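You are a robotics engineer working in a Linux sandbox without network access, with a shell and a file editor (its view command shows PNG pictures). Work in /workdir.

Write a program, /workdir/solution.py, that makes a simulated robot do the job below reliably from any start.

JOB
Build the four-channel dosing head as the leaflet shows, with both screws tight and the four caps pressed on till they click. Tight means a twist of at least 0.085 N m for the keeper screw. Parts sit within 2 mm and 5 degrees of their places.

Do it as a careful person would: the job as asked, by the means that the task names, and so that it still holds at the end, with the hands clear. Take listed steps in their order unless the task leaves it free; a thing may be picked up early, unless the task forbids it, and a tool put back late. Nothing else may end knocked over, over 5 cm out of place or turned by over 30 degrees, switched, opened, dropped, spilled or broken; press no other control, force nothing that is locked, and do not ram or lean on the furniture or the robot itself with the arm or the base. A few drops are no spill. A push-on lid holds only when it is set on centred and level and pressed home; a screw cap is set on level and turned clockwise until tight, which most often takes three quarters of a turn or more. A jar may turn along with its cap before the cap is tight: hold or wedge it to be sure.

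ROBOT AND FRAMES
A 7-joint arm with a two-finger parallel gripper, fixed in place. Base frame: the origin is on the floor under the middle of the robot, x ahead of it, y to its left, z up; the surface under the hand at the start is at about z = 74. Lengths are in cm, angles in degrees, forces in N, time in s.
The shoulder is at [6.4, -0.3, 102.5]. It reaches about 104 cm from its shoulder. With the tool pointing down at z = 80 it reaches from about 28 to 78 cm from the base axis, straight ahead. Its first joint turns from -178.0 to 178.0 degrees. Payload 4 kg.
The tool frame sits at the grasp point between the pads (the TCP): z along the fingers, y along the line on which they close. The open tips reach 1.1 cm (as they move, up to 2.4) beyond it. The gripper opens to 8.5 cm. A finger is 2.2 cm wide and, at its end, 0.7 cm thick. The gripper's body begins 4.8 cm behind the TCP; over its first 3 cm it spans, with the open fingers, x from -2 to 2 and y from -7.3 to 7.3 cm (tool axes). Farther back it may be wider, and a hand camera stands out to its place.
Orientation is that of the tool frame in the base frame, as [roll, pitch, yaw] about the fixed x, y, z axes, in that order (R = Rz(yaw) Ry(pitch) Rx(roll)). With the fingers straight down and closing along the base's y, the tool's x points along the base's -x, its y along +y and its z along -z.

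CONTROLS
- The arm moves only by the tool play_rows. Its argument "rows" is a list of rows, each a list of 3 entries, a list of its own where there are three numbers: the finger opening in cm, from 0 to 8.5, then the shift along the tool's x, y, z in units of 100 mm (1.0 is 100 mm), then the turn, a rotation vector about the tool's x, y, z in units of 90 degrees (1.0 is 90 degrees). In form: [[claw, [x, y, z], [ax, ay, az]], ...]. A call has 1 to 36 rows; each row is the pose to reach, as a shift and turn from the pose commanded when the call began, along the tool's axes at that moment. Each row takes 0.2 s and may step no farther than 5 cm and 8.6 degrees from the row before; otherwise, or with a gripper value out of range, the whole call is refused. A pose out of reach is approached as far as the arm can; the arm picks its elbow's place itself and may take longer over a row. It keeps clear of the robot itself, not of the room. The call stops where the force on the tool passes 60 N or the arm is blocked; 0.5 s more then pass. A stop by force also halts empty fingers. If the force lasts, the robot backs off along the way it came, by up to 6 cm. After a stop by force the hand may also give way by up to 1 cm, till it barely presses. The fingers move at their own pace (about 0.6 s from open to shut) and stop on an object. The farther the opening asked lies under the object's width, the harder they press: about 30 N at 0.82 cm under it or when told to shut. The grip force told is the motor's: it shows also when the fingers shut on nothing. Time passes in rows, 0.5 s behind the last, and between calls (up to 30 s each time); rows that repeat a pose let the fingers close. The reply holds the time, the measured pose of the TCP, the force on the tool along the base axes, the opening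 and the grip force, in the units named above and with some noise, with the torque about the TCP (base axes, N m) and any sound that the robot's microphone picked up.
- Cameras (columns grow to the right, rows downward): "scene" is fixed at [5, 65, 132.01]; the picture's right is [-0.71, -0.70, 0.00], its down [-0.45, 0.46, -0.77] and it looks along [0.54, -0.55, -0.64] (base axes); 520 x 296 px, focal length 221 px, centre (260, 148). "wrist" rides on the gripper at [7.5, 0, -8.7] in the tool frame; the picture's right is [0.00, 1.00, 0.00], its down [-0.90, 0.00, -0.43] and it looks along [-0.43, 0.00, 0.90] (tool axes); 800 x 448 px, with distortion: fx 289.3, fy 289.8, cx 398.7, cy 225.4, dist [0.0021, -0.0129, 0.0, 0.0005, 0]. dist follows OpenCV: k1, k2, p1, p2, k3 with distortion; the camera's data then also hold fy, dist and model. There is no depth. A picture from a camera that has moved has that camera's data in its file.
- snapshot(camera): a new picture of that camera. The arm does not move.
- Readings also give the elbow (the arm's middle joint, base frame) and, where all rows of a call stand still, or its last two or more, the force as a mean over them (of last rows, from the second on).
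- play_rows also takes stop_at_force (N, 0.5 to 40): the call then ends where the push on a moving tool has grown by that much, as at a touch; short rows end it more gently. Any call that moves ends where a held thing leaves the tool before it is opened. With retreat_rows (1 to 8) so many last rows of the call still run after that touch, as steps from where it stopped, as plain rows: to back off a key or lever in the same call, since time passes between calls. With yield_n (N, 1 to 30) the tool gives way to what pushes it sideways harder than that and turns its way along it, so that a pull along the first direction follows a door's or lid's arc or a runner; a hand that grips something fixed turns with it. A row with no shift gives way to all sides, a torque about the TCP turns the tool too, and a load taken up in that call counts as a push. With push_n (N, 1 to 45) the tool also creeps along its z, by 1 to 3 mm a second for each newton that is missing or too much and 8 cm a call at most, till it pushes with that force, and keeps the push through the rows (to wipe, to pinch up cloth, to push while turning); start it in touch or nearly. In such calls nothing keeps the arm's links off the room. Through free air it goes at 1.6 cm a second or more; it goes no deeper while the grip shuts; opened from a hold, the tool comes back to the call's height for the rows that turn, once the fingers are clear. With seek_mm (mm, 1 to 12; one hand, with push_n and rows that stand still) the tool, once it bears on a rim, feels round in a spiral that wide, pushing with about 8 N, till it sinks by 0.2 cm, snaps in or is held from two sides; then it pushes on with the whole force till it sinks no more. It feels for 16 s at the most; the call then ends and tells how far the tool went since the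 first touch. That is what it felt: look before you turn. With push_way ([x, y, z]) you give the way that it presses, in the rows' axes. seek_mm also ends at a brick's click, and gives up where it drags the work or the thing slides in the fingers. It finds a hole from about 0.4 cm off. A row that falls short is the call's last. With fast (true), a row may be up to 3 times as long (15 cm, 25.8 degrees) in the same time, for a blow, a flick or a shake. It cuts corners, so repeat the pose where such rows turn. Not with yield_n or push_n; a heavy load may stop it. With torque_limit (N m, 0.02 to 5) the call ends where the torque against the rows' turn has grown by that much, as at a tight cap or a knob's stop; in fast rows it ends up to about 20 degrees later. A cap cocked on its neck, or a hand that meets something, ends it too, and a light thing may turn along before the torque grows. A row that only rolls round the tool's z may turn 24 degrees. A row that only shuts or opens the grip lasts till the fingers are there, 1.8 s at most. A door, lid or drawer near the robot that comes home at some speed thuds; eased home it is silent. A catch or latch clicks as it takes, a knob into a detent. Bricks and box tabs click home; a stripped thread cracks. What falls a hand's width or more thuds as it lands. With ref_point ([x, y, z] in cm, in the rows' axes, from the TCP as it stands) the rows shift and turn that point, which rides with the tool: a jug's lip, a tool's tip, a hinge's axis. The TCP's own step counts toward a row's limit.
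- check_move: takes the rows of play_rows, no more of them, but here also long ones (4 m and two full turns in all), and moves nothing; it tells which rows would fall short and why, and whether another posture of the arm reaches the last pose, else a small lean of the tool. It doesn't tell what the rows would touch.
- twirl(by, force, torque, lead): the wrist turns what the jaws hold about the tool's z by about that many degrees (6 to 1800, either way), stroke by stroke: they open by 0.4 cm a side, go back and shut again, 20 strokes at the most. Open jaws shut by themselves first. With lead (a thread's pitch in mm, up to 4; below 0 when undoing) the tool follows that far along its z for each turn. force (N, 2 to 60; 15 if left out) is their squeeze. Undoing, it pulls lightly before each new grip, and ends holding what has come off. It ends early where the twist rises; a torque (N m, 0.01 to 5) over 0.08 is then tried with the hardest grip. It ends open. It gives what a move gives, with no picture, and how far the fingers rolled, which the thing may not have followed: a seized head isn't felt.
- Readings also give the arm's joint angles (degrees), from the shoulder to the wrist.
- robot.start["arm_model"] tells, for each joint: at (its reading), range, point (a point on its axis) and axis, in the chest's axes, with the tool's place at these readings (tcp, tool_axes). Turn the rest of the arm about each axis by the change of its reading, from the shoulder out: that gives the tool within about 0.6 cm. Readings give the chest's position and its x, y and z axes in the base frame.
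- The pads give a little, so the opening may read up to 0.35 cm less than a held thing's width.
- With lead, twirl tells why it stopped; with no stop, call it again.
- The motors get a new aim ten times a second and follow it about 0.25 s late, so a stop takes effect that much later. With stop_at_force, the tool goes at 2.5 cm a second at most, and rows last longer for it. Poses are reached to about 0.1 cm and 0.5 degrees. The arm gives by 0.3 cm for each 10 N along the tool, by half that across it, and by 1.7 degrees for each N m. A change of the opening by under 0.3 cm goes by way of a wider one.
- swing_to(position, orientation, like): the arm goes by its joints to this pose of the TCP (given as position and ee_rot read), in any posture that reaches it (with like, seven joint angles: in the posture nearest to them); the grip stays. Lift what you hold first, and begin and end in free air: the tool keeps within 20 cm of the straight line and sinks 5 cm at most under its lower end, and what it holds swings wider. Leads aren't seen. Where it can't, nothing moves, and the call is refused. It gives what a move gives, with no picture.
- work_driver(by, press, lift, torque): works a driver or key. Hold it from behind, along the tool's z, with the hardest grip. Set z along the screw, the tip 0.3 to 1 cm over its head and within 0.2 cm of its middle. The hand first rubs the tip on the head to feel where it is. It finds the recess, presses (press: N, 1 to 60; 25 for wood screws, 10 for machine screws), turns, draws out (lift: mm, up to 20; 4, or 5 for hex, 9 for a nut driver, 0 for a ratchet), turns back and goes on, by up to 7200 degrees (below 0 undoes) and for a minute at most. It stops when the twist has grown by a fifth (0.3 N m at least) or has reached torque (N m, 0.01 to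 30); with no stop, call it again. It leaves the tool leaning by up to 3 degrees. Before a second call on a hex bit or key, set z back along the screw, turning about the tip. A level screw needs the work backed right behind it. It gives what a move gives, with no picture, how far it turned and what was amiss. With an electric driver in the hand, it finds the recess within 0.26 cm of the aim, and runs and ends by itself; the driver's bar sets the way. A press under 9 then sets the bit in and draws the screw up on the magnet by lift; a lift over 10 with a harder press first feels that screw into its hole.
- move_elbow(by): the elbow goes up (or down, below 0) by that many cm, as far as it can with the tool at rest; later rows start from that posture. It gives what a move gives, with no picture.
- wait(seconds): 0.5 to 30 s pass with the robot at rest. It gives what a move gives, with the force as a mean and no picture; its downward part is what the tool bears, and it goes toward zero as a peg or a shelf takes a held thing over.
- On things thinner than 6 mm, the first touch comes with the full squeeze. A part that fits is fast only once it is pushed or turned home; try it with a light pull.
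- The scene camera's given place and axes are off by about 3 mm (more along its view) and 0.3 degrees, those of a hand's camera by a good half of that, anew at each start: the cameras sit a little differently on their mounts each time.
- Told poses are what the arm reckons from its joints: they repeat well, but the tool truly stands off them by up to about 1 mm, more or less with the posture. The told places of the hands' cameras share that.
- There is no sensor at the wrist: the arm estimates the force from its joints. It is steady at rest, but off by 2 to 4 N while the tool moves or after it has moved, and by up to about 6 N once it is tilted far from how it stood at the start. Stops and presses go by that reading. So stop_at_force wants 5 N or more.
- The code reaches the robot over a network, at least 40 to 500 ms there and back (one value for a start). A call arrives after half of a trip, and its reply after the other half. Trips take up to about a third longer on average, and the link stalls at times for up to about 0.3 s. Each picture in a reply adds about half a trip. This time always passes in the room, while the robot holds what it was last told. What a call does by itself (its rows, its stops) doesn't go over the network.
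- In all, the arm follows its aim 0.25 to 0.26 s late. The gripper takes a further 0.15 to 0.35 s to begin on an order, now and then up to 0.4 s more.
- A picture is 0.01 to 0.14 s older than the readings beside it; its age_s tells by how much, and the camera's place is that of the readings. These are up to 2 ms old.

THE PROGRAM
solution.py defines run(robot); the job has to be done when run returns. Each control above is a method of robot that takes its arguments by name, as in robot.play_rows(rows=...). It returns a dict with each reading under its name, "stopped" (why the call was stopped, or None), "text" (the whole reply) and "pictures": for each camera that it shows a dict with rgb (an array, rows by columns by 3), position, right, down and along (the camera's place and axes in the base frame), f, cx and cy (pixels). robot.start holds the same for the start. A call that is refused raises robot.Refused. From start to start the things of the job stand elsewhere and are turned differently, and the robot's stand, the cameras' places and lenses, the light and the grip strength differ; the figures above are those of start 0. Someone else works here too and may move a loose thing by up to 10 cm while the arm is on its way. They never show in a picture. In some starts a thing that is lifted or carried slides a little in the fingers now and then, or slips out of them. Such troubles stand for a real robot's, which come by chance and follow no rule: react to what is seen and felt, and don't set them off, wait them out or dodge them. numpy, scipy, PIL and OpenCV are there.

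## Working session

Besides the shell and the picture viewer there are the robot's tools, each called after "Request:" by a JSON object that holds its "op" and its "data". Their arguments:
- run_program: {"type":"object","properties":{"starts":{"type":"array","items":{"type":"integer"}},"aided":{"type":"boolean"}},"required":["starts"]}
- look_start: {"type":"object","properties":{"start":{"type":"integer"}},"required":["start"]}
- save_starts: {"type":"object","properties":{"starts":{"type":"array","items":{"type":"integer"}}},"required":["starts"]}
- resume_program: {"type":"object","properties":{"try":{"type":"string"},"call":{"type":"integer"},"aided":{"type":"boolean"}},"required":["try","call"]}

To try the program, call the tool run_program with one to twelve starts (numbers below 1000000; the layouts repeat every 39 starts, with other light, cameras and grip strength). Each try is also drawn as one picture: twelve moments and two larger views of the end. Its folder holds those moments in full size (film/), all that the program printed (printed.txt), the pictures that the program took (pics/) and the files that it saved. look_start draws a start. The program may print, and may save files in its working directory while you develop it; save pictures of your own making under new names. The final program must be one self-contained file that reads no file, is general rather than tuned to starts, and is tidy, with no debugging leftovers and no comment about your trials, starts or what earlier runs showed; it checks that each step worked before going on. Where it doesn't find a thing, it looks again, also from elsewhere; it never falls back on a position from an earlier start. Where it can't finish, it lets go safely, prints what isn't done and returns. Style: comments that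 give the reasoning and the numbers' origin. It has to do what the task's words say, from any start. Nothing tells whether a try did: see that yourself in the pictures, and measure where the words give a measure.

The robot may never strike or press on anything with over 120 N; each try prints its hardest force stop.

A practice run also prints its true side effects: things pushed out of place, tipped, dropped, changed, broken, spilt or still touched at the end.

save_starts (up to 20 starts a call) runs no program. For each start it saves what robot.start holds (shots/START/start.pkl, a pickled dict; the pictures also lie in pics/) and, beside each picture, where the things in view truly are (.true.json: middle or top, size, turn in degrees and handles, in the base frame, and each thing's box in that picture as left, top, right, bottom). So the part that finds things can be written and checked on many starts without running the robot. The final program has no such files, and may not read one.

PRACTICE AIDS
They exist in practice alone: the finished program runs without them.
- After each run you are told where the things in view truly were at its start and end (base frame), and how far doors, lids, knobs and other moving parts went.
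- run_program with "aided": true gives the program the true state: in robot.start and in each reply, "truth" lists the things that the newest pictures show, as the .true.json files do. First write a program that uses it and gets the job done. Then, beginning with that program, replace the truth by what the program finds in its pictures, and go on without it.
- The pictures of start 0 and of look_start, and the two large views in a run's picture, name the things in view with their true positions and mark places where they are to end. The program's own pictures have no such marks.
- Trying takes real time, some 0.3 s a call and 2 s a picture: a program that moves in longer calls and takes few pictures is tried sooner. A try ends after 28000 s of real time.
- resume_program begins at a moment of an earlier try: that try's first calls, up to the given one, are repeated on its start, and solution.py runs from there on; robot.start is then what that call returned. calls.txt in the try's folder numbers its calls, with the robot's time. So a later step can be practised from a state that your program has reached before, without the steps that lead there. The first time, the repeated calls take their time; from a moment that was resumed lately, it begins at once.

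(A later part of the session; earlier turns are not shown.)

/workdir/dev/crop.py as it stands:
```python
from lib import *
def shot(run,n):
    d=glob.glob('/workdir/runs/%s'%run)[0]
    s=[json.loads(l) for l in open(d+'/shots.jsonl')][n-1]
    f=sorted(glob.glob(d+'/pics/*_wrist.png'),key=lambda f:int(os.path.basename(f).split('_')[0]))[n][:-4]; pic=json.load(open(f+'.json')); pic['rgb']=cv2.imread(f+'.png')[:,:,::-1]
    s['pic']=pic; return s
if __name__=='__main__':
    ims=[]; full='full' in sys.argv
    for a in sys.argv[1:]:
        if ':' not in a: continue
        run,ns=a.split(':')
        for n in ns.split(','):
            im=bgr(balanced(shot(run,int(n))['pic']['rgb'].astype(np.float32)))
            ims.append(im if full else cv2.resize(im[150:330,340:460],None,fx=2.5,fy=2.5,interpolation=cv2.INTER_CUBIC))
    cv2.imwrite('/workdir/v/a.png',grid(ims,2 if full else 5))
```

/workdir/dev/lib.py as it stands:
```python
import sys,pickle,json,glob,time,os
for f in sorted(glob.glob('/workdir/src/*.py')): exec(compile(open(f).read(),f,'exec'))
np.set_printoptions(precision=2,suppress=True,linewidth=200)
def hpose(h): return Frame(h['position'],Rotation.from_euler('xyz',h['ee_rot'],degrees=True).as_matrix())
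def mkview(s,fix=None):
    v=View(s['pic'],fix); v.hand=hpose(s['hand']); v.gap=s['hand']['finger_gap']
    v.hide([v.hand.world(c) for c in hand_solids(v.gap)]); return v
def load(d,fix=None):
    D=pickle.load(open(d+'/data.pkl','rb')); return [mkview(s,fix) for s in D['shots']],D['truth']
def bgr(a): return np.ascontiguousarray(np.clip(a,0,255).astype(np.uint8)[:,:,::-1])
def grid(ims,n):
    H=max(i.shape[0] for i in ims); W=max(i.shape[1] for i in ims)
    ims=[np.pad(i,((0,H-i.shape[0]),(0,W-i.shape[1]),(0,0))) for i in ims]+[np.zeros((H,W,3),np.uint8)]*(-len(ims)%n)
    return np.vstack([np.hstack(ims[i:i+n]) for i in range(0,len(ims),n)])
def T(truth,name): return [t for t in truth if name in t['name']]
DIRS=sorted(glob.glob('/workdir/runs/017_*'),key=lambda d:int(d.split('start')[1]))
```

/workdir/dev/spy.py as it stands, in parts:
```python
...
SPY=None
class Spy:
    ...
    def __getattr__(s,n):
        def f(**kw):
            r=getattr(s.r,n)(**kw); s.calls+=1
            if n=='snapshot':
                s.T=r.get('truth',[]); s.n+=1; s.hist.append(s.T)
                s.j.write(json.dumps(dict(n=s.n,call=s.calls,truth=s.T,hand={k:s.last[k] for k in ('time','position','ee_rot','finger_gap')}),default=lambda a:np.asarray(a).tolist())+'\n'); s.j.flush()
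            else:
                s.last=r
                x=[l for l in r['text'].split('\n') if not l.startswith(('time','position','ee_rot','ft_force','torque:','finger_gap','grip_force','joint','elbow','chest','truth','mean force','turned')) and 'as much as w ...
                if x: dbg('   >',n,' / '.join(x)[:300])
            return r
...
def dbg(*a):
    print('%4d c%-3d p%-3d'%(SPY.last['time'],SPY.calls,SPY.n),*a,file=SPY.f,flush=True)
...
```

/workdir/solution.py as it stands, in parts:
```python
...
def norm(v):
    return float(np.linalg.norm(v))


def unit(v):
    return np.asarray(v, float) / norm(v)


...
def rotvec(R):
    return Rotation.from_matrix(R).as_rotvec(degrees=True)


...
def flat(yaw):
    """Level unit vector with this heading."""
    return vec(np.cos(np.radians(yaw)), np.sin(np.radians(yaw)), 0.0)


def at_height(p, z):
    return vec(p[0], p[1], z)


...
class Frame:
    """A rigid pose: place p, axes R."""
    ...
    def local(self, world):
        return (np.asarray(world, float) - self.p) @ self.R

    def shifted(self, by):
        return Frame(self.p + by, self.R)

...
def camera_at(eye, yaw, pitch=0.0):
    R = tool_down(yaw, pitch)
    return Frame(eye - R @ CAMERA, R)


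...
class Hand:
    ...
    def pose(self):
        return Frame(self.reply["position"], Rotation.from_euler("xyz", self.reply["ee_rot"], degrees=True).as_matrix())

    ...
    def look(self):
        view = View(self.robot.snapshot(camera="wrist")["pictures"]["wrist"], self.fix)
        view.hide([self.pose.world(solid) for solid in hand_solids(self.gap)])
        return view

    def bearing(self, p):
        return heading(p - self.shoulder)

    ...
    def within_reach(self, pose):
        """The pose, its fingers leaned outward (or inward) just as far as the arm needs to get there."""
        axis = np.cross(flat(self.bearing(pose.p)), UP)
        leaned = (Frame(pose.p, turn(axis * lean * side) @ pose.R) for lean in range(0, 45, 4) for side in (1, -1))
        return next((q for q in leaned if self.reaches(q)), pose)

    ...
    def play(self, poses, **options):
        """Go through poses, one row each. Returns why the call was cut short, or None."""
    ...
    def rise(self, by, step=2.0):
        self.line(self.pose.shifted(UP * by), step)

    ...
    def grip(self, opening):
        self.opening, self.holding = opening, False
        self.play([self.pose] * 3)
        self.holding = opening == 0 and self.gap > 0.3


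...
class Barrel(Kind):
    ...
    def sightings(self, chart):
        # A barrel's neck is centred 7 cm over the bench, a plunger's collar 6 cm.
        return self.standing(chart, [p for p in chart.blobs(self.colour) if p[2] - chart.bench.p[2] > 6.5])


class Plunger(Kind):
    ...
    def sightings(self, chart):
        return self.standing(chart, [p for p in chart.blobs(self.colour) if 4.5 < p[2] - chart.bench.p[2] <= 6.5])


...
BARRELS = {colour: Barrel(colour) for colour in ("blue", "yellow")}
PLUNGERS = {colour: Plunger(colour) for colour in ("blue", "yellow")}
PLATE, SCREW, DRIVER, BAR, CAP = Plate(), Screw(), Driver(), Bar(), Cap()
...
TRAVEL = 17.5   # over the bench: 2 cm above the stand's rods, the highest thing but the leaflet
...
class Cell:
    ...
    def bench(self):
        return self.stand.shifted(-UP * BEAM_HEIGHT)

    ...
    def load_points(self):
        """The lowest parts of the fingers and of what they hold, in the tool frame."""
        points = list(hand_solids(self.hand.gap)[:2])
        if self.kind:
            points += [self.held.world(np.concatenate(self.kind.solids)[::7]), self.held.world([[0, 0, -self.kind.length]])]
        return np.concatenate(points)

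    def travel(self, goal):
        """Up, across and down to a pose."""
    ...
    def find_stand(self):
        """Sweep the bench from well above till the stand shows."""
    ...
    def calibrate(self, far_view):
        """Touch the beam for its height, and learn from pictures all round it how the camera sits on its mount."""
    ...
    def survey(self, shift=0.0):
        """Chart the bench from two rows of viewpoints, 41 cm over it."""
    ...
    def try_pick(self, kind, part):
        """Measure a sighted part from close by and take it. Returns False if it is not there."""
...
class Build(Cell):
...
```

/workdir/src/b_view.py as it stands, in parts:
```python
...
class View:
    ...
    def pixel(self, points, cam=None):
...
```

```bash
cd /workdir; cat dev/e8.py; grep -v "^   land" runs/014_start0/printed.txt | cut -c1-230 | tail -32; python - <<'E'
import cv2
im=cv2.imread('/workdir/runs/004_start0/pics/004_wrist.png'); print(im.shape)
cv2.imwrite('/workdir/v/a.png',cv2.resize(im,None,fx=1.8,fy=1.8,interpolation=cv2.INTER_CUBIC))
E
ls runs/005_start0/pics runs/006_start0/pics
```

```text
def run(robot):
    h=begin(robot,4)
    p=vec(61.45,11.3,85.1); R=tool_down(42)
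    h.travel(Frame(p+UP*7-R[:,0]*5,R),95); v=wv(h,'drv_look',FIX)
    HD=block(6,1.8,-2.2,0,.3,.3)
    f,q=fit([v],Frame(p,spin(42)),lambda v,f:[(silhouette(v,f,[HD]),greenness)],[.5,.5,0,0,0,3]); print(f.p,f.yaw,q)
    G=Frame(at_height(f.p,85.3),tool_down(f.yaw)); h.line(G.shifted(UP*3.5)); land(h,G,vec(0,0,1.5)); h.st('pre')
    h.grip(0); h.st('grip')
    h.line(G.shifted(UP*5),1); h.line(G.shifted(UP*5-G.R[:,0]*1.2),1); h.st('up'); v=wv(h,'drv_held',FIX)
    tip=vec(0,0,85.3-74.35)
    T=h.pose@Frame(tip,FLIP)
    f,q=fit([v],T,lambda v,f:[(silhouette(v,f,[drum(.23,0,6)],[block(6,1.8,8.55,10.7)]),dark)],[.3,.3,0,0,0,0],(.3,.15,.1)); tip=h.pose.local(f.p); print('tip',tip,q)
    for k,sx in enumerate((6.9,-6.9)):
        R=tool_down(S.yaw+90)
        goal=Frame(at_height(S.world([sx,0,0]),85.25+.5)-R@tip,R)
        h.travel(goal.shifted(UP*2),103); land(h,goal,tip,3); h.st('over'); tr(h.snap('drv_over%d'%k),'keeper screw','driver')
        for j in range(5):
            r=h.do('work_driver',by=7200,press=10,lift=5,torque=0.15); h.st('worked'); print(r['stopped'],r['joint angles'],h.pose.world(tip))
            tr(h.snap('drv_done%d_%d'%(k,j)),'keeper screw','plate')
            if r['stopped']: break
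[61.5059796  11.29531664 85.1       ] 41.579901984458516 0.8827586206896552
pre t 317.8 [61.51, 11.28, 85.28] [179.7, -0.1, 41.9] F [-0.3, 0.4, 0.5] T [-0.14, -0.09, 0.42] gap 4.04 0.1
grip t 319.4 [61.51, 11.27, 85.28] [179.7, -0.1, 41.9] F [-0.7, 0.4, 0.7] T [-0.28, -0.08, 0.47] gap 1.8 29.9
up t 322.8 [60.6, 10.64, 90.36] [179.6, 0.3, 41.4] F [-0.9, -0.7, 0.7] T [0.1, -0.2, 0.02] gap 1.8 29.7
tip [ 0.19587454 -0.05614479 10.95      ] 1.0
over t 332.3 [49.77, 25.78, 96.68] [179.8, 0.2, 45.0] F [-1.0, -0.3, 0.0] T [-0.04, -0.24, 0.31] gap 1.8 30.1
[('keeper screw', [49.8, 25.9, 84.2], [83.1, 85.2], 35.0, 0), ('keeper screw', [40.0, 35.7, 84.2], [83.1, 85.2], -40.0, 0), ('green hex dr', [49.7, 25.7, 91.1], [85.7, 96.5], 45.0, 1)]
   > turned: 281.0
worked t 411.7 [49.82, 25.84, 96.17] [179.8, -0.6, -162.2] F [1.2, 0.0, 0.1] T [-0.06, 0.01, 0.38] gap 1.8 29.3
None [53.2, 34.6, 39.5, 80.9, -22.3, 72.9, -174.2] [49.52981274 25.72800818 85.22252229]
[('keeper plate', [44.8, 30.8, 83.8], [83.5, 84.1], -45.0, 0), ('keeper screw', [49.8, 25.9, 84.0], [83.0, 85.1], -78.0, 0), ('keeper screw', [40.0, 35.7, 84.2], [83.1, 85.2], -40.0, 0)]
   > turned: 776.0
worked t 467.1 [49.62, 25.87, 96.15] [-179.9, 0.3, -153.4] F [-2.1, 0.0, -0.7] T [-0.04, -0.31, 0.27] gap 1.8 29.8
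None [43.8, 31.1, 21.6, 81.9, -11.7, 68.9, -174.2] [49.52982166 25.74067754 85.19923918]
[('keeper plate', [44.8, 30.8, 83.8], [83.5, 84.1], -45.0, 0), ('keeper screw', [49.8, 25.9, 83.8], [82.7, 84.8], 134.0, 0), ('keeper screw', [40.0, 35.7, 84.2], [83.1, 85.2], -40.0, 0)]
   > turned: 820.0
   > stopped: the twist has grown
worked t 516.7 [49.8, 25.9, 95.14] [-179.9, 0.4, -71.1] F [0.2, -0.9, 0.7] T [0.08, -0.15, 0.11] gap 1.8 30.1
the twist has grown [15.4, 33.9, -25.0, 81.1, 14.3, 68.0, -113.1] [49.90988274 25.81138977 84.18901406]
[('keeper plate', [44.9, 30.8, 84.0], [83.4, 84.6], -44.0, 2), ('keeper screw', [49.8, 25.9, 83.6], [82.5, 84.6], 25.0, 0), ('plate rest', [32.7, 21.7, 74.6], [74.0, 75.2], -27.0, 0), ('plate rest', [27.9, 45.6, 74.6], [74.0, 75.2
over t 527.9 [40.0, 35.49, 96.7] [-179.9, -0.2, 44.6] F [-0.7, -1.1, 0.9] T [0.0, -0.31, 0.48] gap 1.8 29.6
[('keeper screw', [49.8, 25.9, 83.6], [82.5, 84.6], 25.0, 0), ('keeper screw', [40.0, 35.7, 84.2], [83.1, 85.2], -40.0, 0)]
   > turned: 449.0
worked t 596.0 [40.02, 35.68, 96.08] [-179.9, 0.3, -141.6] F [-1.4, 0.7, 0.4] T [-0.08, -0.31, 0.1] gap 1.8 29.7
None [66.6, 30.8, 32.6, 85.2, -17.0, 68.7, -173.2] [39.95817329 35.53496935 85.12923918]
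[('keeper plate', [45.0, 30.8, 83.9], [83.4, 84.5], -45.0, 2), ('keeper screw', [49.8, 25.9, 83.6], [82.5, 84.6], 27.0, 0), ('keeper screw', [40.0, 35.7, 84.0], [82.9, 85.0], 74.0, 0)]
   > turned: 549.0
   > stopped: the twist has grown
worked t 635.8 [40.06, 35.62, 95.42] [-180.0, 0.5, -89.9] F [1.4, 0.4, 0.2] T [0.03, 0.21, 0.15] gap 1.8 30.0
the twist has grown [38.7, 29.7, -11.5, 84.9, 5.9, 65.6, -140.9] [40.11631979 35.51978662 84.46870764]
[('keeper plate', [45.0, 30.8, 83.9], [83.4, 84.3], -45.0, 2), ('keeper screw', [49.8, 25.9, 83.6], [82.5, 84.6], 33.0, 0), ('keeper screw', [40.0, 35.7, 83.8], [82.8, 84.9], -118.0, 0), ('plate rest', [27.9, 45.6, 74.6], [74.0, 7
(448, 800, 3)
runs/005_start0/pics:
000_scene.json
000_scene.png
000_wrist.json
000_wrist.png
004_wrist.json
004_wrist.png
006_wrist.json
006_wrist.png
008_wrist.json
008_wrist.png
011_wrist.json
011_wrist.png
013_wrist.json
013_wrist.png
015_wrist.json
015_wrist.png
018_wrist.json
018_wrist.png
020_wrist.json
020_wrist.png
022_wrist.json
022_wrist.png
025_wrist.json
025_wrist.png

runs/006_start0/pics:
000_scene.json
000_scene.png
000_wrist.json
000_wrist.png
004_wrist.json
004_wrist.png
009_wrist.json
009_wrist.png
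014_wrist.json
014_wrist.png
019_wrist.json
019_wrist.png
024_wrist.json
024_wrist.png
030_wrist.json
030_wrist.png
035_wrist.json
035_wrist.png
040_wrist.json
040_wrist.png
045_wrist.json
045_wrist.png
050_wrist.json
050_wrist.png
```

```bash
cd /workdir; python - <<'E'
import cv2,glob,numpy as np
fs=sorted(glob.glob('/workdir/runs/006_start0/pics/0*_wrist.png'))[1:]
ims=[cv2.imread(f) for f in fs]
sel=ims[:10]
cv2.imwrite('/workdir/v/a.png',np.vstack([np.hstack([cv2.resize(i[:,130:670],None,fx=.62,fy=.62) for i in sel[k:k+5]]) for k in (0,5)]))
E
```

```text
(no output)
```

View /workdir/v/a.png

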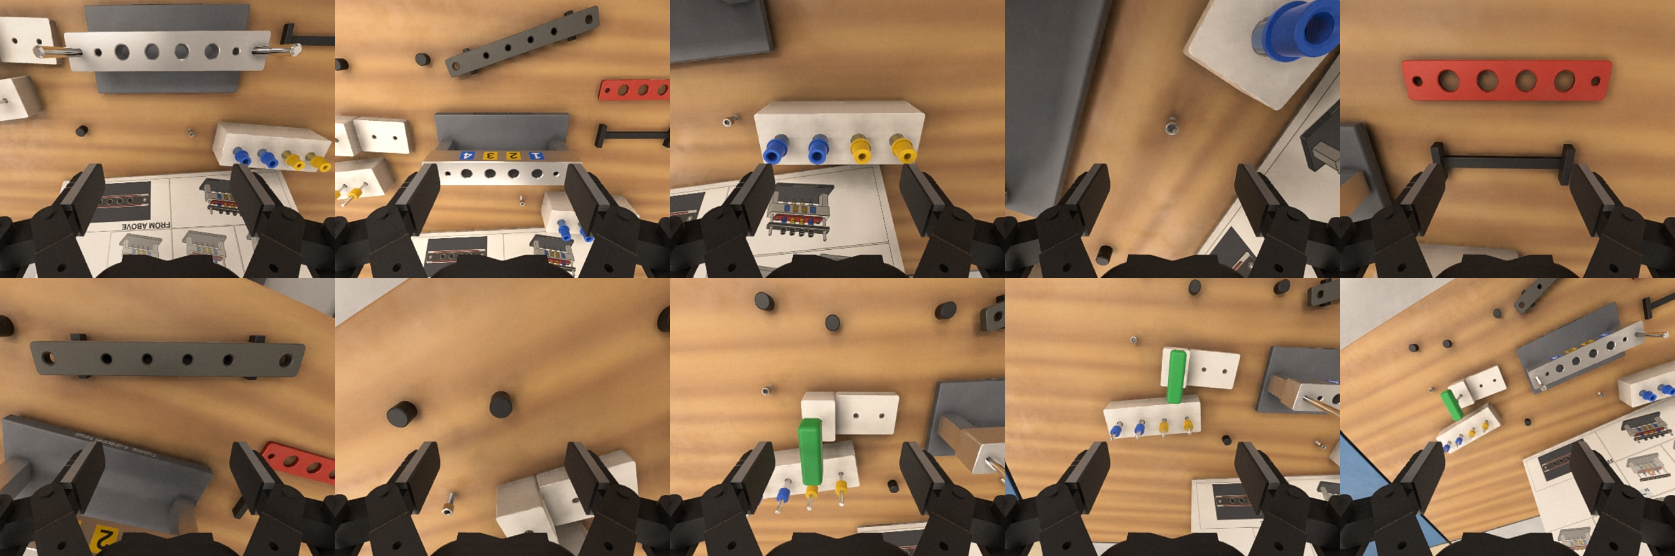

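```bash
cd /workdir; python - <<'E'
import cv2,glob,numpy as np
fs=sorted(glob.glob('/workdir/runs/005_start0/pics/0*_wrist.png'))[1:]
ims=[cv2.imread(f) for f in fs]
cv2.imwrite('/workdir/v/a.png',np.vstack([np.hstack([i[:330,130:670] for i in ims[k:k+3]]) for k in (0,3,6)]))
E
```

```text
(no output)
```

View /workdir/v/a.png

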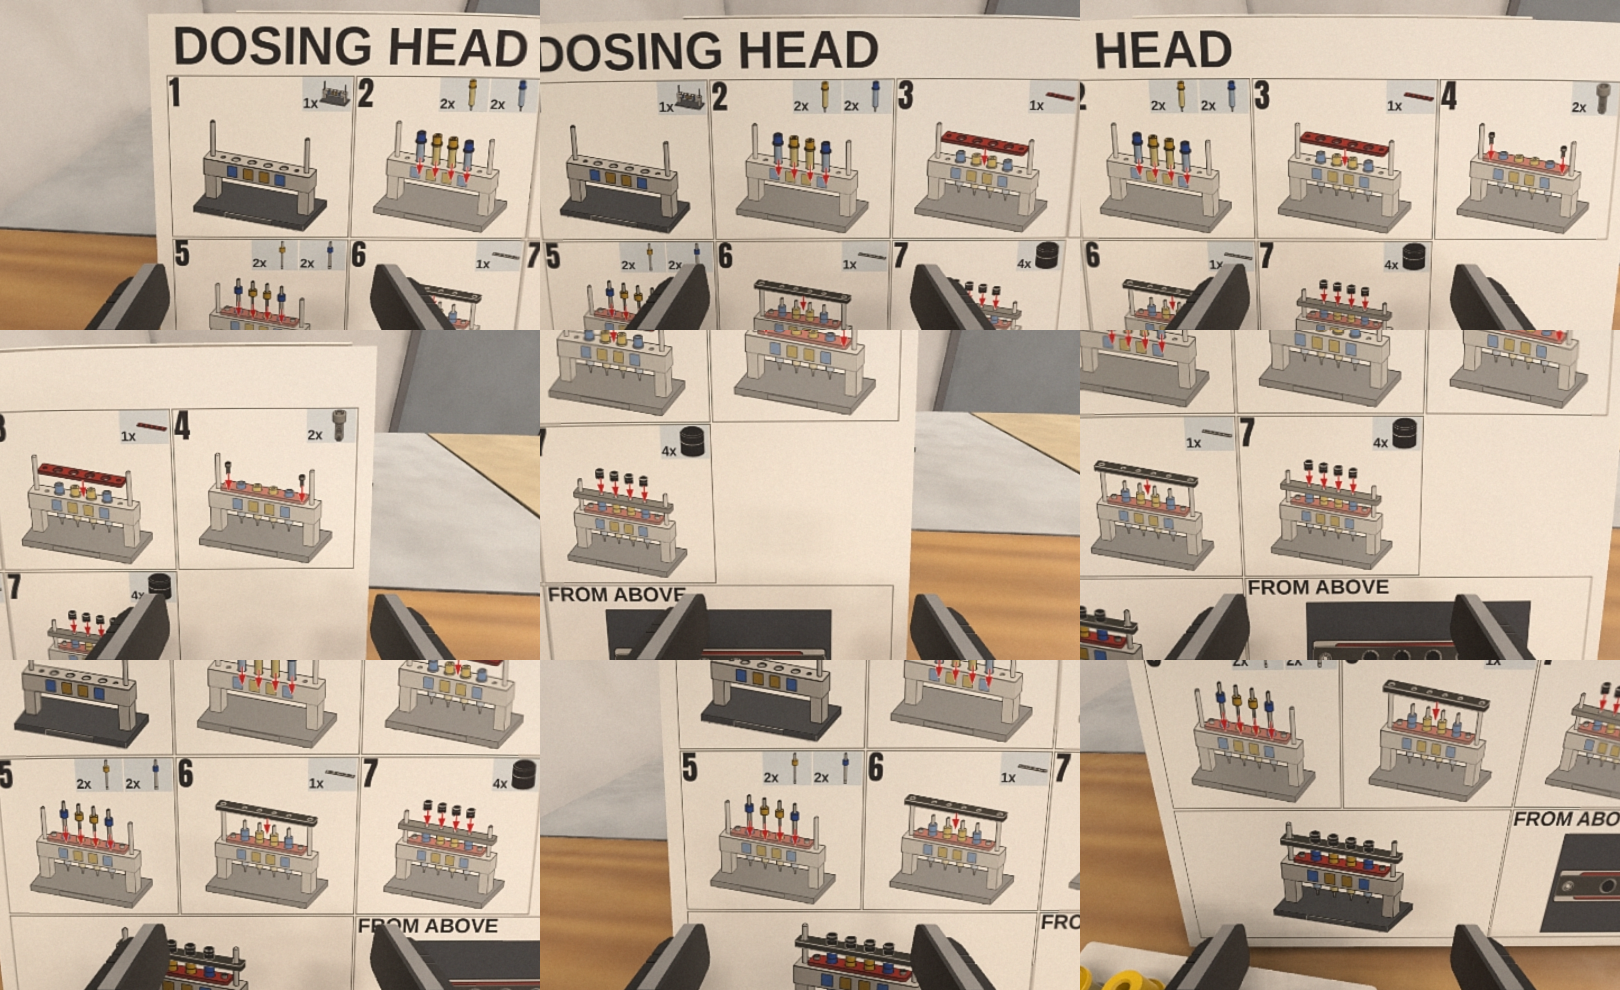

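```bash
cd /workdir; cat > dev/mk.py <<'E'
import glob,sys,re
src=''.join(open(f).read() for f in sorted(glob.glob('/workdir/src/*.py')))
if 'final' in sys.argv:
    src=''.join(l for l in src.splitlines(True) if not l.rstrip().endswith('#dbg'))
else:
    src+='\n'+open('/workdir/dev/spy.py').read()+'\n'+'\n'.join(a for a in sys.argv[1:] if '=' in a)+'\n'
    for a in sys.argv[1:]:
        if a.endswith('.py'): src+=open('/workdir/dev/'+a).read()
compile(src,'s','exec'); open('/workdir/solution.py','w').write(src); print(len(src.splitlines()),'lines')
E
sed -i "s/'mean force','turned'))/'mean force','turned','stops so far'))/; s/and 'as much as was asked' not in l/and 'as much as was asked' not in l and 'stops so far' not in l/" dev/spy.py
cat > dev/x1.py <<'E'
def run(robot):
    robot=Spy(robot); b=Build(robot); h=b.hand
    rng=np.random.default_rng(int(robot.start['position'][0]*100))
    b.calibrate(b.find_stand()); b.survey()
    dbg('STATE',b.stand.p.tolist(),b.stand.yaw,h.fix.p.tolist(),rotvec(h.fix.R).tolist())
    for kind in (CAP,SCREW,CAP,SCREW,CAP,CAP,BARRELS['yellow'],BARRELS['blue'],PLUNGERS['blue'],PLUNGERS['yellow'],DRIVER):
        try:
            part=[p for p in kind.sightings(b.chart)[:4] if all(norm((p.p-q)[:2])>1 for q in b.visited)][0]
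            b.visited.append(part.p)
            if not b.try_pick(kind,part): continue
            f=rng.uniform(0,.9); p=h.pose.p*(1-f)+b.stand.p*f
            z=b.bench.p[2]+TRAVEL-(b.load_points()@h.pose.R.T)[:,2].min()
            g=h.within_reach(Frame(at_height(p,z),h.pose.R)); b.travel(g)
            b.kind=None; h.holding=False; h.opening=kind.width+1
            h.play([g.shifted(unit(at_height(b.stand.p-p,0))*2*k) for k in range(1,5)])
            dbg('DROP',kind.name,p,round(f,2))
        except (Trouble,IndexError) as t:
            dbg('trouble',t); b.kind=None; h.grip(4); h.rise(5)
    b.survey()
    T={}
    for S in SPY.hist[-8:]:
        for t in S: T[(t['name'],tuple(t['centre']))]=t
    for t in T.values():
        if t['tilt']>10 or ('cap' in t['name'] or 'screw' in t['name']):
            dbg('LIES',t['name'],t['centre'],t['yaw'],t['tilt'],'in stand',b.bench.local(t['centre']))
            if t['tilt']<10 or t['centre'][2]<70: continue
            c=np.array(t['centre'])
            for dy,off in ((0,0),(70,9)):
                yaw=h.bearing(c)+dy
                g=h.within_reach(camera_at(at_height(c+flat(yaw)*off,b.bench.p[2]+(27 if abs(b.bench.local(c)[1])<9 and abs(b.bench.local(c)[0])<18 else 22)),yaw,10))
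                try: b.travel(g); h.look(); dbg('   looked')
                except Trouble as e: dbg(e); h.rise(5)
E
python dev/mk.py x1.py
```

```text
1355 lines
```

Request:
{"op": "run_program", "data": {"starts": [0,6,12,25], "aided": true}}

```text
start 0: the program ran to its end; ended at 361 s after 198 calls; force stops 0; side effects: none; picture: runs/020_start0/film.png
truly, at the start (base frame, cm): wide syringe barrel middle [44.5, 50.9, 78.2], turned -50.0 degrees; wide plunger middle [71.5, 13.9, 78.6], turned -38.0 degrees; narrow syringe barrel middle [39.6, 56.7, 78.2], turned -50.0 degrees; narrow plunger middle [65.5, 18.6, 78.6], turned -38.0 degrees; narrow syringe barrel middle [42.0, 53.8, 78.2], turned -50.0 degrees; narrow plunger middle [68.5, 16.3, 78.6], turned -38.0 degrees; wide syringe barrel middle [46.9, 48.0, 78.2], turned -50.0 degrees; wide plunger middle [74.5, 11.6, 78.6], turned -38.0 degrees; keeper plate middle [22.4, 40.4, 74.3], turned -44.0 degrees; drive bar middle [32.7, 21.7, 75.7], turned -27.0 degrees; retaining cap middle [55.6, -1.2, 74.7], turned -174.0 degrees; retaining cap middle [52.3, 5.4, 74.7], turned 97.0 degrees; retaining cap middle [63.7, 28.9, 74.7], turned 117.0 degrees; retaining cap middle [43.4, 13.7, 74.7], turned 46.0 degrees; keeper screw middle [50.7, 42.1, 75.0], turned 21.0 degrees; head stand middle [44.9, 30.8, 81.8], turned -45.0 degrees
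truly, at the end (base frame, cm): wide syringe barrel middle [46.9, 36.7, 76.5], turned -36.0 degrees; wide plunger middle [46.9, 27.9, 83.9], turned -101.0 degrees; narrow syringe barrel middle [39.6, 56.7, 78.2], turned -50.0 degrees; narrow plunger middle [57.2, 24.2, 75.2], turned 58.0 degrees; narrow syringe barrel middle [45.9, 34.0, 76.4], turned 24.0 degrees; wide syringe barrel middle [46.9, 47.9, 78.2], turned -50.0 degrees; keeper plate middle [22.4, 40.4, 74.3], turned -44.0 degrees; drive bar middle [32.7, 21.7, 75.7], turned -27.0 degrees; retaining cap middle [51.9, 10.2, 74.7], turned 175.0 degrees; retaining cap middle [57.2, 29.7, 74.7], turned 93.0 degrees; keeper screw middle [48.3, 39.0, 74.4], turned -4.0 degrees; head stand middle [44.9, 30.8, 81.8], turned -45.0 degrees; screw holder middle [58.8, 14.3, 75.7], turned -49.0 degrees; plate rest middle [32.7, 21.7, 74.6], turned -27.0 degrees; plunger holder middle [70.0, 15.1, 75.9], turned -38.0 degrees; leaflet middle [66.0, 53.3, 87.3], turned -41.0 degrees

start 6: the program ran to its end; ended at 354 s after 211 calls; force stops 0; side effects: none; picture: runs/020_start6/film.png
truly, at the start (base frame, cm): wide syringe barrel middle [35.5, 50.8, 78.2], turned -36.0 degrees; wide plunger middle [74.4, 18.1, 78.6], turned -13.0 degrees; narrow syringe barrel middle [29.3, 55.2, 78.2], turned -36.0 degrees; narrow plunger middle [67.0, 19.9, 78.6], turned -13.0 degrees; narrow syringe barrel middle [32.4, 53.0, 78.2], turned -36.0 degrees; narrow plunger middle [70.7, 19.0, 78.6], turned -13.0 degrees; wide syringe barrel middle [38.6, 48.6, 78.2], turned -36.0 degrees; wide plunger middle [78.1, 17.3, 78.6], turned -13.0 degrees; keeper plate middle [28.4, 36.2, 74.6], turned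 -76.0 degrees; drive bar middle [43.4, 17.2, 75.7], turned -49.0 degrees; retaining cap middle [47.3, 41.7, 74.7], turned 177.0 degrees; retaining cap middle [52.9, 39.3, 74.7], turned -34.0 degrees; retaining cap middle [64.4, 30.0, 74.7], turned 97.0 degrees; keeper screw middle [29.3, 20.8, 75.0], turned 76.0 degrees; keeper screw middle [45.7, 7.5, 75.0], turned 79.0 degrees; head stand middle [48.4, 27.2, 81.8], turned -45.0 degrees
truly, at the end (base frame, cm): wide syringe barrel middle [35.5, 50.8, 78.2], turned -35.0 degrees; wide plunger middle [74.8, 22.4, 74.7], turned 87.0 degrees; narrow syringe barrel middle [41.2, 38.1, 74.8], turned 148.0 degrees; narrow plunger middle [66.9, 19.8, 78.6], turned -10.0 degrees; narrow syringe barrel middle [32.4, 53.0, 78.2], turned -35.0 degrees; narrow plunger middle [31.1, 19.4, 74.6], turned -117.0 degrees; wide syringe barrel middle [47.6, 33.9, 76.4], turned -135.0 degrees; wide plunger middle [78.1, 17.3, 78.6], turned -13.0 degrees; keeper plate middle [28.4, 36.2, 74.6], turned -76.0 degrees; drive bar middle [43.3, 17.1, 75.7], turned -47.0 degrees; retaining cap middle [48.9, 37.3, 74.8], turned 136.0 degrees; retaining cap middle [48.8, 28.5, 83.9], turned -30.0 degrees; retaining cap middle [51.7, 27.9, 76.3], turned 98.0 degrees; keeper screw middle [45.2, 20.1, 74.4], turned 41.0 degrees; keeper screw middle [47.1, 14.3, 77.2], turned 111.0 degrees; head stand middle [48.4, 27.2, 81.8], turned -45.0 degrees

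start 12: the program ran to its end; ended at 336 s after 202 calls; force stops 0; side effects: none; picture: runs/020_start12/film.png
truly, at the start (base frame, cm): wide syringe barrel middle [38.8, 54.2, 78.2], turned -7.0 degrees; wide plunger middle [72.7, 16.0, 78.6], turned -49.0 degrees; narrow syringe barrel middle [31.3, 55.2, 78.2], turned -7.0 degrees; narrow plunger middle [67.8, 21.8, 78.6], turned -49.0 degrees; narrow syringe barrel middle [35.1, 54.7, 78.2], turned -7.0 degrees; narrow plunger middle [70.3, 18.9, 78.6], turned -49.0 degrees; wide syringe barrel middle [42.6, 53.8, 78.2], turned -7.0 degrees; wide plunger middle [75.2, 13.1, 78.6], turned -49.0 degrees; keeper plate middle [28.5, 34.6, 74.3], turned -3.0 degrees; drive bar middle [41.2, 13.2, 75.7], turned -46.0 degrees; retaining cap middle [65.5, -6.1, 74.7], turned 59.0 degrees; retaining cap middle [63.9, 34.4, 74.7], turned -50.0 degrees; retaining cap middle [54.5, 2.7, 74.7], turned 27.0 degrees; keeper screw middle [41.2, 44.2, 75.0], turned -177.0 degrees; green hex driver middle [63.8, 5.5, 79.7], turned 60.0 degrees; plate rest middle [41.2, 13.2, 74.6], turned -46.0 degrees
truly, at the end (base frame, cm): wide plunger middle [72.7, 16.0, 78.6], turned -49.0 degrees; narrow plunger middle [67.8, 21.8, 78.6], turned -49.0 degrees; narrow plunger middle [60.3, 35.9, 74.6], turned -112.0 degrees; wide plunger middle [54.5, 23.4, 76.3], turned -107.0 degrees; keeper plate middle [28.5, 34.6, 74.3], turned -3.0 degrees; drive bar middle [40.9, 12.8, 75.7], turned -43.0 degrees; retaining cap middle [69.2, 34.8, 74.7], turned -47.0 degrees; retaining cap middle [52.4, 12.5, 74.7], turned 25.0 degrees; retaining cap middle [56.3, 38.3, 74.8], turned -85.0 degrees; keeper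 screw middle [77.7, 26.0, 74.4], turned 12.0 degrees; green hex driver middle [38.5, 14.7, 77.3], turned 126.0 degrees; plate rest middle [41.1, 13.1, 74.6], turned -45.0 degrees; head stand middle [48.4, 27.2, 81.8], turned -45.0 degrees; screw holder middle [60.4, 7.6, 75.7], turned -30.0 degrees; plate rest middle [31.4, 42.1, 74.6], turned -45.0 degrees; plunger holder middle [71.5, 17.4, 75.9], turned -49.0 degrees

start 25: the program ran to its end; ended at 341 s after 207 calls; force stops 0; side effects: none; picture: runs/020_start25/film.png
truly, at the start (base frame, cm): wide syringe barrel middle [36.1, 51.5, 78.2], turned -53.0 degrees; wide plunger middle [68.7, 17.9, 78.6], turned -49.0 degrees; narrow syringe barrel middle [31.5, 57.5, 78.2], turned -53.0 degrees; narrow plunger middle [63.7, 23.6, 78.6], turned -49.0 degrees; narrow syringe barrel middle [33.8, 54.5, 78.2], turned -53.0 degrees; wide syringe barrel middle [38.3, 48.4, 78.2], turned -53.0 degrees; wide plunger middle [71.2, 15.0, 78.6], turned -49.0 degrees; keeper plate middle [25.0, 38.4, 74.6], turned -134.0 degrees; drive bar middle [34.3, 23.1, 75.7], turned -65.0 degrees; retaining cap middle [50.7, 3.4, 74.7], turned 129.0 degrees; retaining cap middle [53.1, 38.6, 74.7], turned 129.0 degrees; retaining cap middle [54.2, 20.3, 74.7], turned -1.0 degrees; retaining cap middle [64.8, -8.1, 74.7], turned -67.0 degrees; keeper screw middle [79.1, 16.9, 75.0], turned -59.0 degrees; keeper screw middle [55.7, -1.2, 75.0], turned -87.0 degrees; green hex driver middle [61.9, 8.5, 79.7], turned 47.0 degrees
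truly, at the end (base frame, cm): wide syringe barrel middle [36.1, 51.4, 78.2], turned -53.0 degrees; wide plunger middle [56.5, 18.5, 74.7], turned -143.0 degrees; narrow syringe barrel middle [31.5, 57.5, 78.2], turned -53.0 degrees; narrow plunger middle [63.7, 23.6, 78.6], turned -49.0 degrees; narrow syringe barrel middle [41.4, 38.2, 76.4], turned 32.0 degrees; narrow plunger middle [51.6, 30.5, 76.2], turned 57.0 degrees; wide syringe barrel middle [48.0, 46.3, 74.8], turned 75.0 degrees; wide plunger middle [71.2, 15.0, 78.6], turned -49.0 degrees; keeper plate middle [25.0, 38.4, 74.6], turned -134.0 degrees; drive bar middle [34.3, 23.1, 75.7], turned -65.0 degrees; retaining cap middle [48.4, 34.0, 76.3], turned 140.0 degrees; retaining cap middle [43.7, 52.6, 74.8], turned -147.0 degrees; keeper screw middle [67.3, 21.6, 78.2], turned -144.0 degrees; keeper screw middle [44.2, 31.3, 76.0], turned 176.0 degrees; plunger holder middle [67.4, 19.3, 75.9], turned -49.0 degrees; screw holder middle [59.0, 11.3, 75.7], turned -43.0 degrees
```

```bash
cd /workdir; grep -h "DROP\|LIES\|trouble\|STATE\|SLIP\|stopped" runs/020_start*/log.txt | cut -c1-170 | sed 's/retaining //; s/syringe //; s/keeper //'
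```

```text
  67 c30  p13  STATE [45.001328044534354, 30.805047818419144, 83.26169216187981] -45.151637349321746 [0.0014578019974615941, 0.36289190579105934, -0.03904072769395839] [0
  90 c42  p17  DROP cap [53.11  6.44 80.32] 0.24
 110 c54  p21  DROP screw [53.32 18.06 82.17] 0.53
 130 c66  p25  DROP cap [44.25 22.76 81.43] 0.53
 149 c78  p29  DROP screw [46.9  34.53 82.5 ] 0.67
 177 c94  p35  DROP cap [60.96 29.23 79.94] 0.15
 197 c106 p39  DROP yellow barrel [44.07 38.39 86.16] 0.67
 216 c118 p43  DROP blue barrel [44.89 36.31 85.66] 0.73
 237 c130 p47  DROP blue plunger [54.   25.08 85.39] 0.66
 256 c142 p51  DROP yellow plunger [63.79 19.65 88.98] 0.09
 277 c154 p55  DROP hex driver [46.82 28.63 84.01] 0.89
 302 c170 p63  LIES wide barrel [46.9, 36.7, 76.5] -36.0 119 in stand [-2.84  5.5   2.44]
 311 c174 p65  LIES wide plunger [46.9, 27.9, 83.9] -101.0 86 in stand [ 3.4  -0.7   9.84]
 319 c178 p67  LIES narrow plunger [57.2, 24.2, 75.2] 58.0 76 in stand [13.29  3.99  1.14]
 327 c182 p69  LIES narrow barrel [45.9, 34.0, 76.4] 24.0 87 in stand [-1.63  2.89  2.34]
 335 c186 p71  LIES cap [55.0, -0.6, 74.7] 92.0 0 in stand [ 29.32 -15.06   0.64]
 335 c186 p71  LIES cap [57.2, 29.7, 74.7] 93.0 0 in stand [9.39 7.87 0.64]
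 335 c186 p71  LIES screw [48.3, 39.0, 74.4] -4.0 80 in stand [-3.48  8.12  0.34]
 342 c190 p73  LIES green hex driver [18.5, 32.7, 74.9] -104.0 90 in stand [-20.03 -17.45   0.84]
 351 c194 p75  LIES cap [51.9, 10.2, 74.7] 175.0 0 in stand [19.47 -9.64  0.64]
 351 c194 p75  LIES cap [44.6, 26.4, 76.3] 47.0 0 in stand [ 2.84 -3.39  2.24]
 351 c194 p75  LIES screw [52.2, 22.5, 74.4] -55.0 80 in stand [10.96 -0.75  0.34]
 361 c198 p77  LIES screw holder [58.8, 14.3, 75.7] -49.0 0 in stand [21.43 -1.86  1.64]
  61 c30  p13  STATE [48.573004623216534, 27.303100167317307, 83.35168494754296] -45.05283059734259 [7.319223019663923e-05, 0.14674623280290433, -0.1691442005976853] [-0.
  81 c42  p17  DROP cap [53.18  8.88 80.47] 0.25
  98 c54  p21  DROP screw [46.71 31.68 82.76] 0.74
 121 c70  p27  DROP screw [80.53 24.13 81.01] 0.02
 139 c82  p31  DROP cap [55.36 28.57 82.07] 0.67
 157 c94  p35  DROP cap [60.97  3.11 80.63] 0.27
 175 c106 p39  DROP yellow barrel [34.48 50.38 90.65] 0.18
 192 c118 p43  DROP blue barrel [44.3  39.37 87.31] 0.55
 211 c130 p47  DROP blue plunger [63.02 19.69 86.81] 0.46
 228 c142 p51  DROP yellow plunger [58.87 23.41 86.47] 0.52
 248 c154 p55  DROP hex driver [54.86 18.24 86.1 ] 0.59
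 270 c170 p63  LIES wide barrel [50.2, 35.5, 74.8] 50.0 87 in stand [-4.65  6.94  0.65]
 278 c174 p65  LIES narrow barrel [31.7, 41.6, 75.2] 4.0 98 in stand [-22.04  -1.84   1.05]
 286 c178 p67  LIES narrow plunger [60.3, 35.9, 74.6] -112.0 85 in stand [ 2.2  14.37  0.45]
 295 c182 p69  LIES wide plunger [54.5, 23.4, 76.3] -107.0 86 in stand [6.95 1.44 2.15]
 303 c186 p71  LIES cap [58.5, 3.3, 74.7] 28.0 0 in stand [24.   -9.93  0.55]
 303 c186 p71  LIES cap [69.2, 34.8, 74.7] -47.0 0 in stand [ 9.27 19.9   0.55]
 303 c186 p71  LIES cap [56.3, 38.3, 74.8] -85.0 89 in stand [-2.32 13.24  0.65]
 310 c190 p73  LIES screw [46.5, 31.5, 76.0] 14.0 80 in stand [-4.43  1.5   1.85]
 318 c194 p75  LIES screw [77.7, 26.0, 74.4] 12.0 80 in stand [21.5  19.69  0.25]
 326 c198 p77  LIES cap [52.4, 12.5, 74.7] 25.0 0 in stand [13.18 -7.75  0.55]
 326 c198 p77  LIES green hex driver [38.5, 14.7, 77.3] 126.0 119 in stand [  1.8  -16.03   3.15]
 335 c202 p79  LIES screw holder [60.4, 7.6, 75.7] -30.0 0 in stand [22.3  -5.55  1.55]
  61 c30  p13  STATE [44.96575156311066, 30.78566718315469, 83.26667412604047] -45.179874573948524 [-0.019759765852396693, 0.11975109118435512, -0.13561679168290652] [0.0
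  83 c42  p17  DROP cap [47.15 20.52 81.82] 0.62
 101 c54  p21  DROP screw [47.   24.76 82.83] 0.81
 120 c66  p25  DROP cap [59.39  2.54 80.46] 0.27
 137 c78  p29  DROP screw [68.95 20.75 81.55] 0.29
 154 c90  p33  DROP cap [49.79 35.44 81.  ] 0.41
 171 c102 p37  DROP cap [51.2  22.6  80.47] 0.27
 188 c114 p41  DROP yellow barrel [38.75 44.06 88.17] 0.44
 207 c127 p45  DROP blue barrel [39.8  44.55 90.18] 0.22
 225 c139 p49  DROP blue plunger [64.72 20.09 88.52] 0.17
 243 c151 p53  DROP yellow plunger [55.76 25.63 86.53] 0.48
 262 c163 p57  DROP hex driver [49.33 25.1  85.01] 0.74
 284 c179 p65  LIES wide plunger [56.5, 18.5, 74.7] -143.0 86 in stand [16.84 -0.48  0.63]
 292 c183 p67  LIES narrow barrel [41.4, 38.2, 76.4] 32.0 87 in stand [-7.77  2.7   2.33]
 299 c187 p69  LIES narrow plunger [51.6, 30.5, 76.2] 57.0 85 in stand [4.88 4.5  2.13]
 306 c191 p71  LIES wide barrel [48.0, 46.3, 74.8] 75.0 87 in stand [-8.87 13.09  0.73]
 314 c195 p73  LIES cap [48.4, 34.0, 76.3] 140.0 0 in stand [0.14 4.7  2.23]
 314 c195 p73  LIES cap [43.7, 52.6, 74.8] -147.0 89 in stand [-16.37  14.48   0.73]
 322 c199 p75  LIES cap [66.1, 0.3, 74.8] 176.0 90 in stand [36.52 -6.5   0.73]
 333 c203 p77  LIES screw [67.3, 21.6, 78.2] -144.0 81 in stand [22.26  9.37  4.13]
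 341 c207 p79  LIES cap [46.3, 24.0, 76.3] 146.0 0 in stand [ 5.75 -3.84  2.23]
 341 c207 p79  LIES screw holder [59.0, 11.3, 75.7] -43.0 0 in stand [23.71 -3.78  1.63]
  63 c30  p13  STATE [48.477096264794596, 27.27815215506853, 83.22167232245488] -44.847585506023435 [-0.0062036181745730445, 0.11374287172574071, -0.32443700324054703] [-
  84 c42  p17  DROP cap [72.7  10.57 80.14] 0.19
 103 c55  p21  DROP screw [46.18 10.89 81.28] 0.17
 121 c67  p25  DROP cap [47.49 39.31 80.02] 0.17
 138 c79  p29  DROP screw [40.45 24.55 82.23] 0.58
 155 c91  p33  DROP cap [55.96 28.58 81.41] 0.53
 173 c103 p37  DROP cap [49.58 30.24 82.29] 0.76
 192 c115 p41  DROP yellow barrel [41.53 37.42 86.4 ] 0.64
 210 c127 p45  DROP blue barrel [43.07 39.02 88.08] 0.45
 228 c139 p49  DROP blue plunger [73.38 18.35 89.36] 0.03
 245 c151 p53  DROP yellow plunger [51.89 25.98 84.2 ] 0.85
 266 c163 p57  DROP hex driver [51.17 20.19 84.95] 0.74
 289 c179 p65  LIES wide plunger [74.8, 22.4, 74.7] 87.0 86 in stand [22.1  15.1   0.68]
 298 c183 p67  LIES narrow barrel [41.2, 38.1, 74.8] 148.0 87 in stand [-12.79   2.54   0.78]
 306 c187 p69  LIES narrow plunger [31.1, 19.4, 74.6] -117.0 85 in stand [ -6.76 -17.84   0.58]
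 315 c191 p71  LIES wide barrel [47.6, 33.9, 76.4] -135.0 87 in stand [-5.29  4.08  2.38]
 322 c195 p73  LIES cap [48.9, 37.3, 74.8] 136.0 89 in stand [-6.77  7.4   0.78]
 330 c199 p75  LIES cap [77.9, 13.3, 74.7] 100.0 180 in stand [30.72 10.84  0.68]
 339 c203 p77  LIES cap [48.8, 28.5, 83.9] -30.0 0 in stand [-0.63  1.09  9.88]
 339 c203 p77  LIES cap [51.7, 27.9, 76.3] 98.0 0 in stand [1.85 2.71 2.28]
 339 c203 p77  LIES screw [45.2, 20.1, 74.4] 41.0 80 in stand [ 2.74 -7.4   0.38]
 347 c207 p79  LIES screw [47.1, 14.3, 77.2] 111.0 0 in stand [  8.18 -10.17   3.18]
 347 c207 p79  LIES green hex driver [43.2, 23.0, 75.9] 33.0 85 in stand [-0.72 -6.75  1.88]
 354 c211 p81  LIES screw holder [57.1, 4.1, 75.7] -64.0 0 in stand [ 22.46 -10.35   1.68]
```

```bash
cd /workdir/dev; cat > t8.py <<'E'
from crop import *
import re
ims=[]
for d in sorted(glob.glob('/workdir/runs/020_*')):
    L=open(d+'/log.txt').read().split('\n')
    for i,l in enumerate(L):
        if 'LIES' in l and 'looked' in L[i+1]:
            c=np.array(eval(re.search(r'\[.*?\]',l).group(0)))
            if not any(k in l for k in sys.argv[1:]): continue
            for j in (1,2):
                if 'looked' not in L[i+j]: continue
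                n=int(re.search(r' p(\d+)',L[i+j]).group(1))
                s=shot(os.path.basename(d),n); v=mkview(s); u,w=np.rint(v.pixel(c)).astype(int)
                r=24 if 'cap' in l or 'screw' in l else 72
                im=np.pad(bgr(v.rgb),((r,r),(r,r),(0,0)))
                im=cv2.resize(im[w:w+2*r,u:u+2*r],(192,192) if r==24 else (288,288),interpolation=cv2.INTER_CUBIC)
                cv2.putText(im,'%s:%d t%s'%(d.split('start')[1],n,l.split(']')[1].split()[1]),(2,12),0,.45,(255,255,0)); ims.append(im)
cv2.imwrite('/workdir/v/a.png',grid(ims,8 if len(ims[0])<200 else 6))
E
python t8.py cap screw
```

```text
(no output)
```

View /workdir/v/a.png

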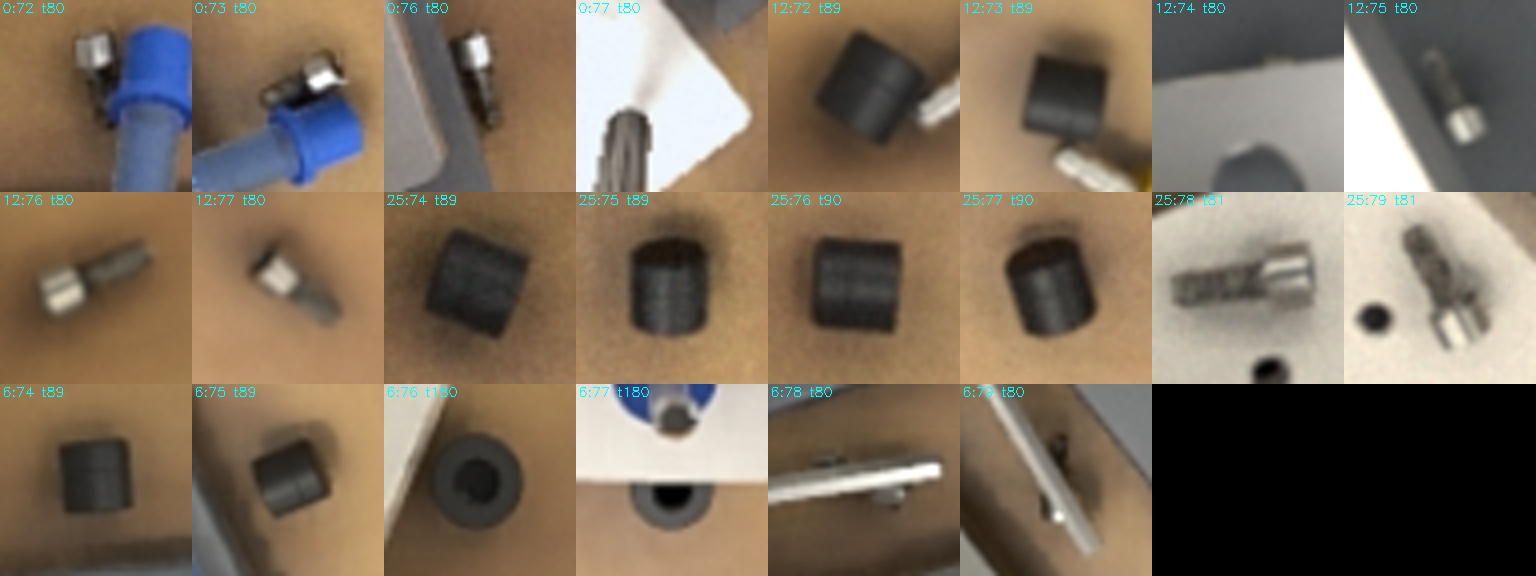

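```bash
cd /workdir/dev; python t8.py barrel plunger driver; python -c "
import cv2; a=cv2.imread('/workdir/v/a.png'); print(a.shape); cv2.imwrite('/workdir/v/a.png',cv2.resize(a,None,fx=.85,fy=.85))"
```

```text
(2016, 1728, 3)
```

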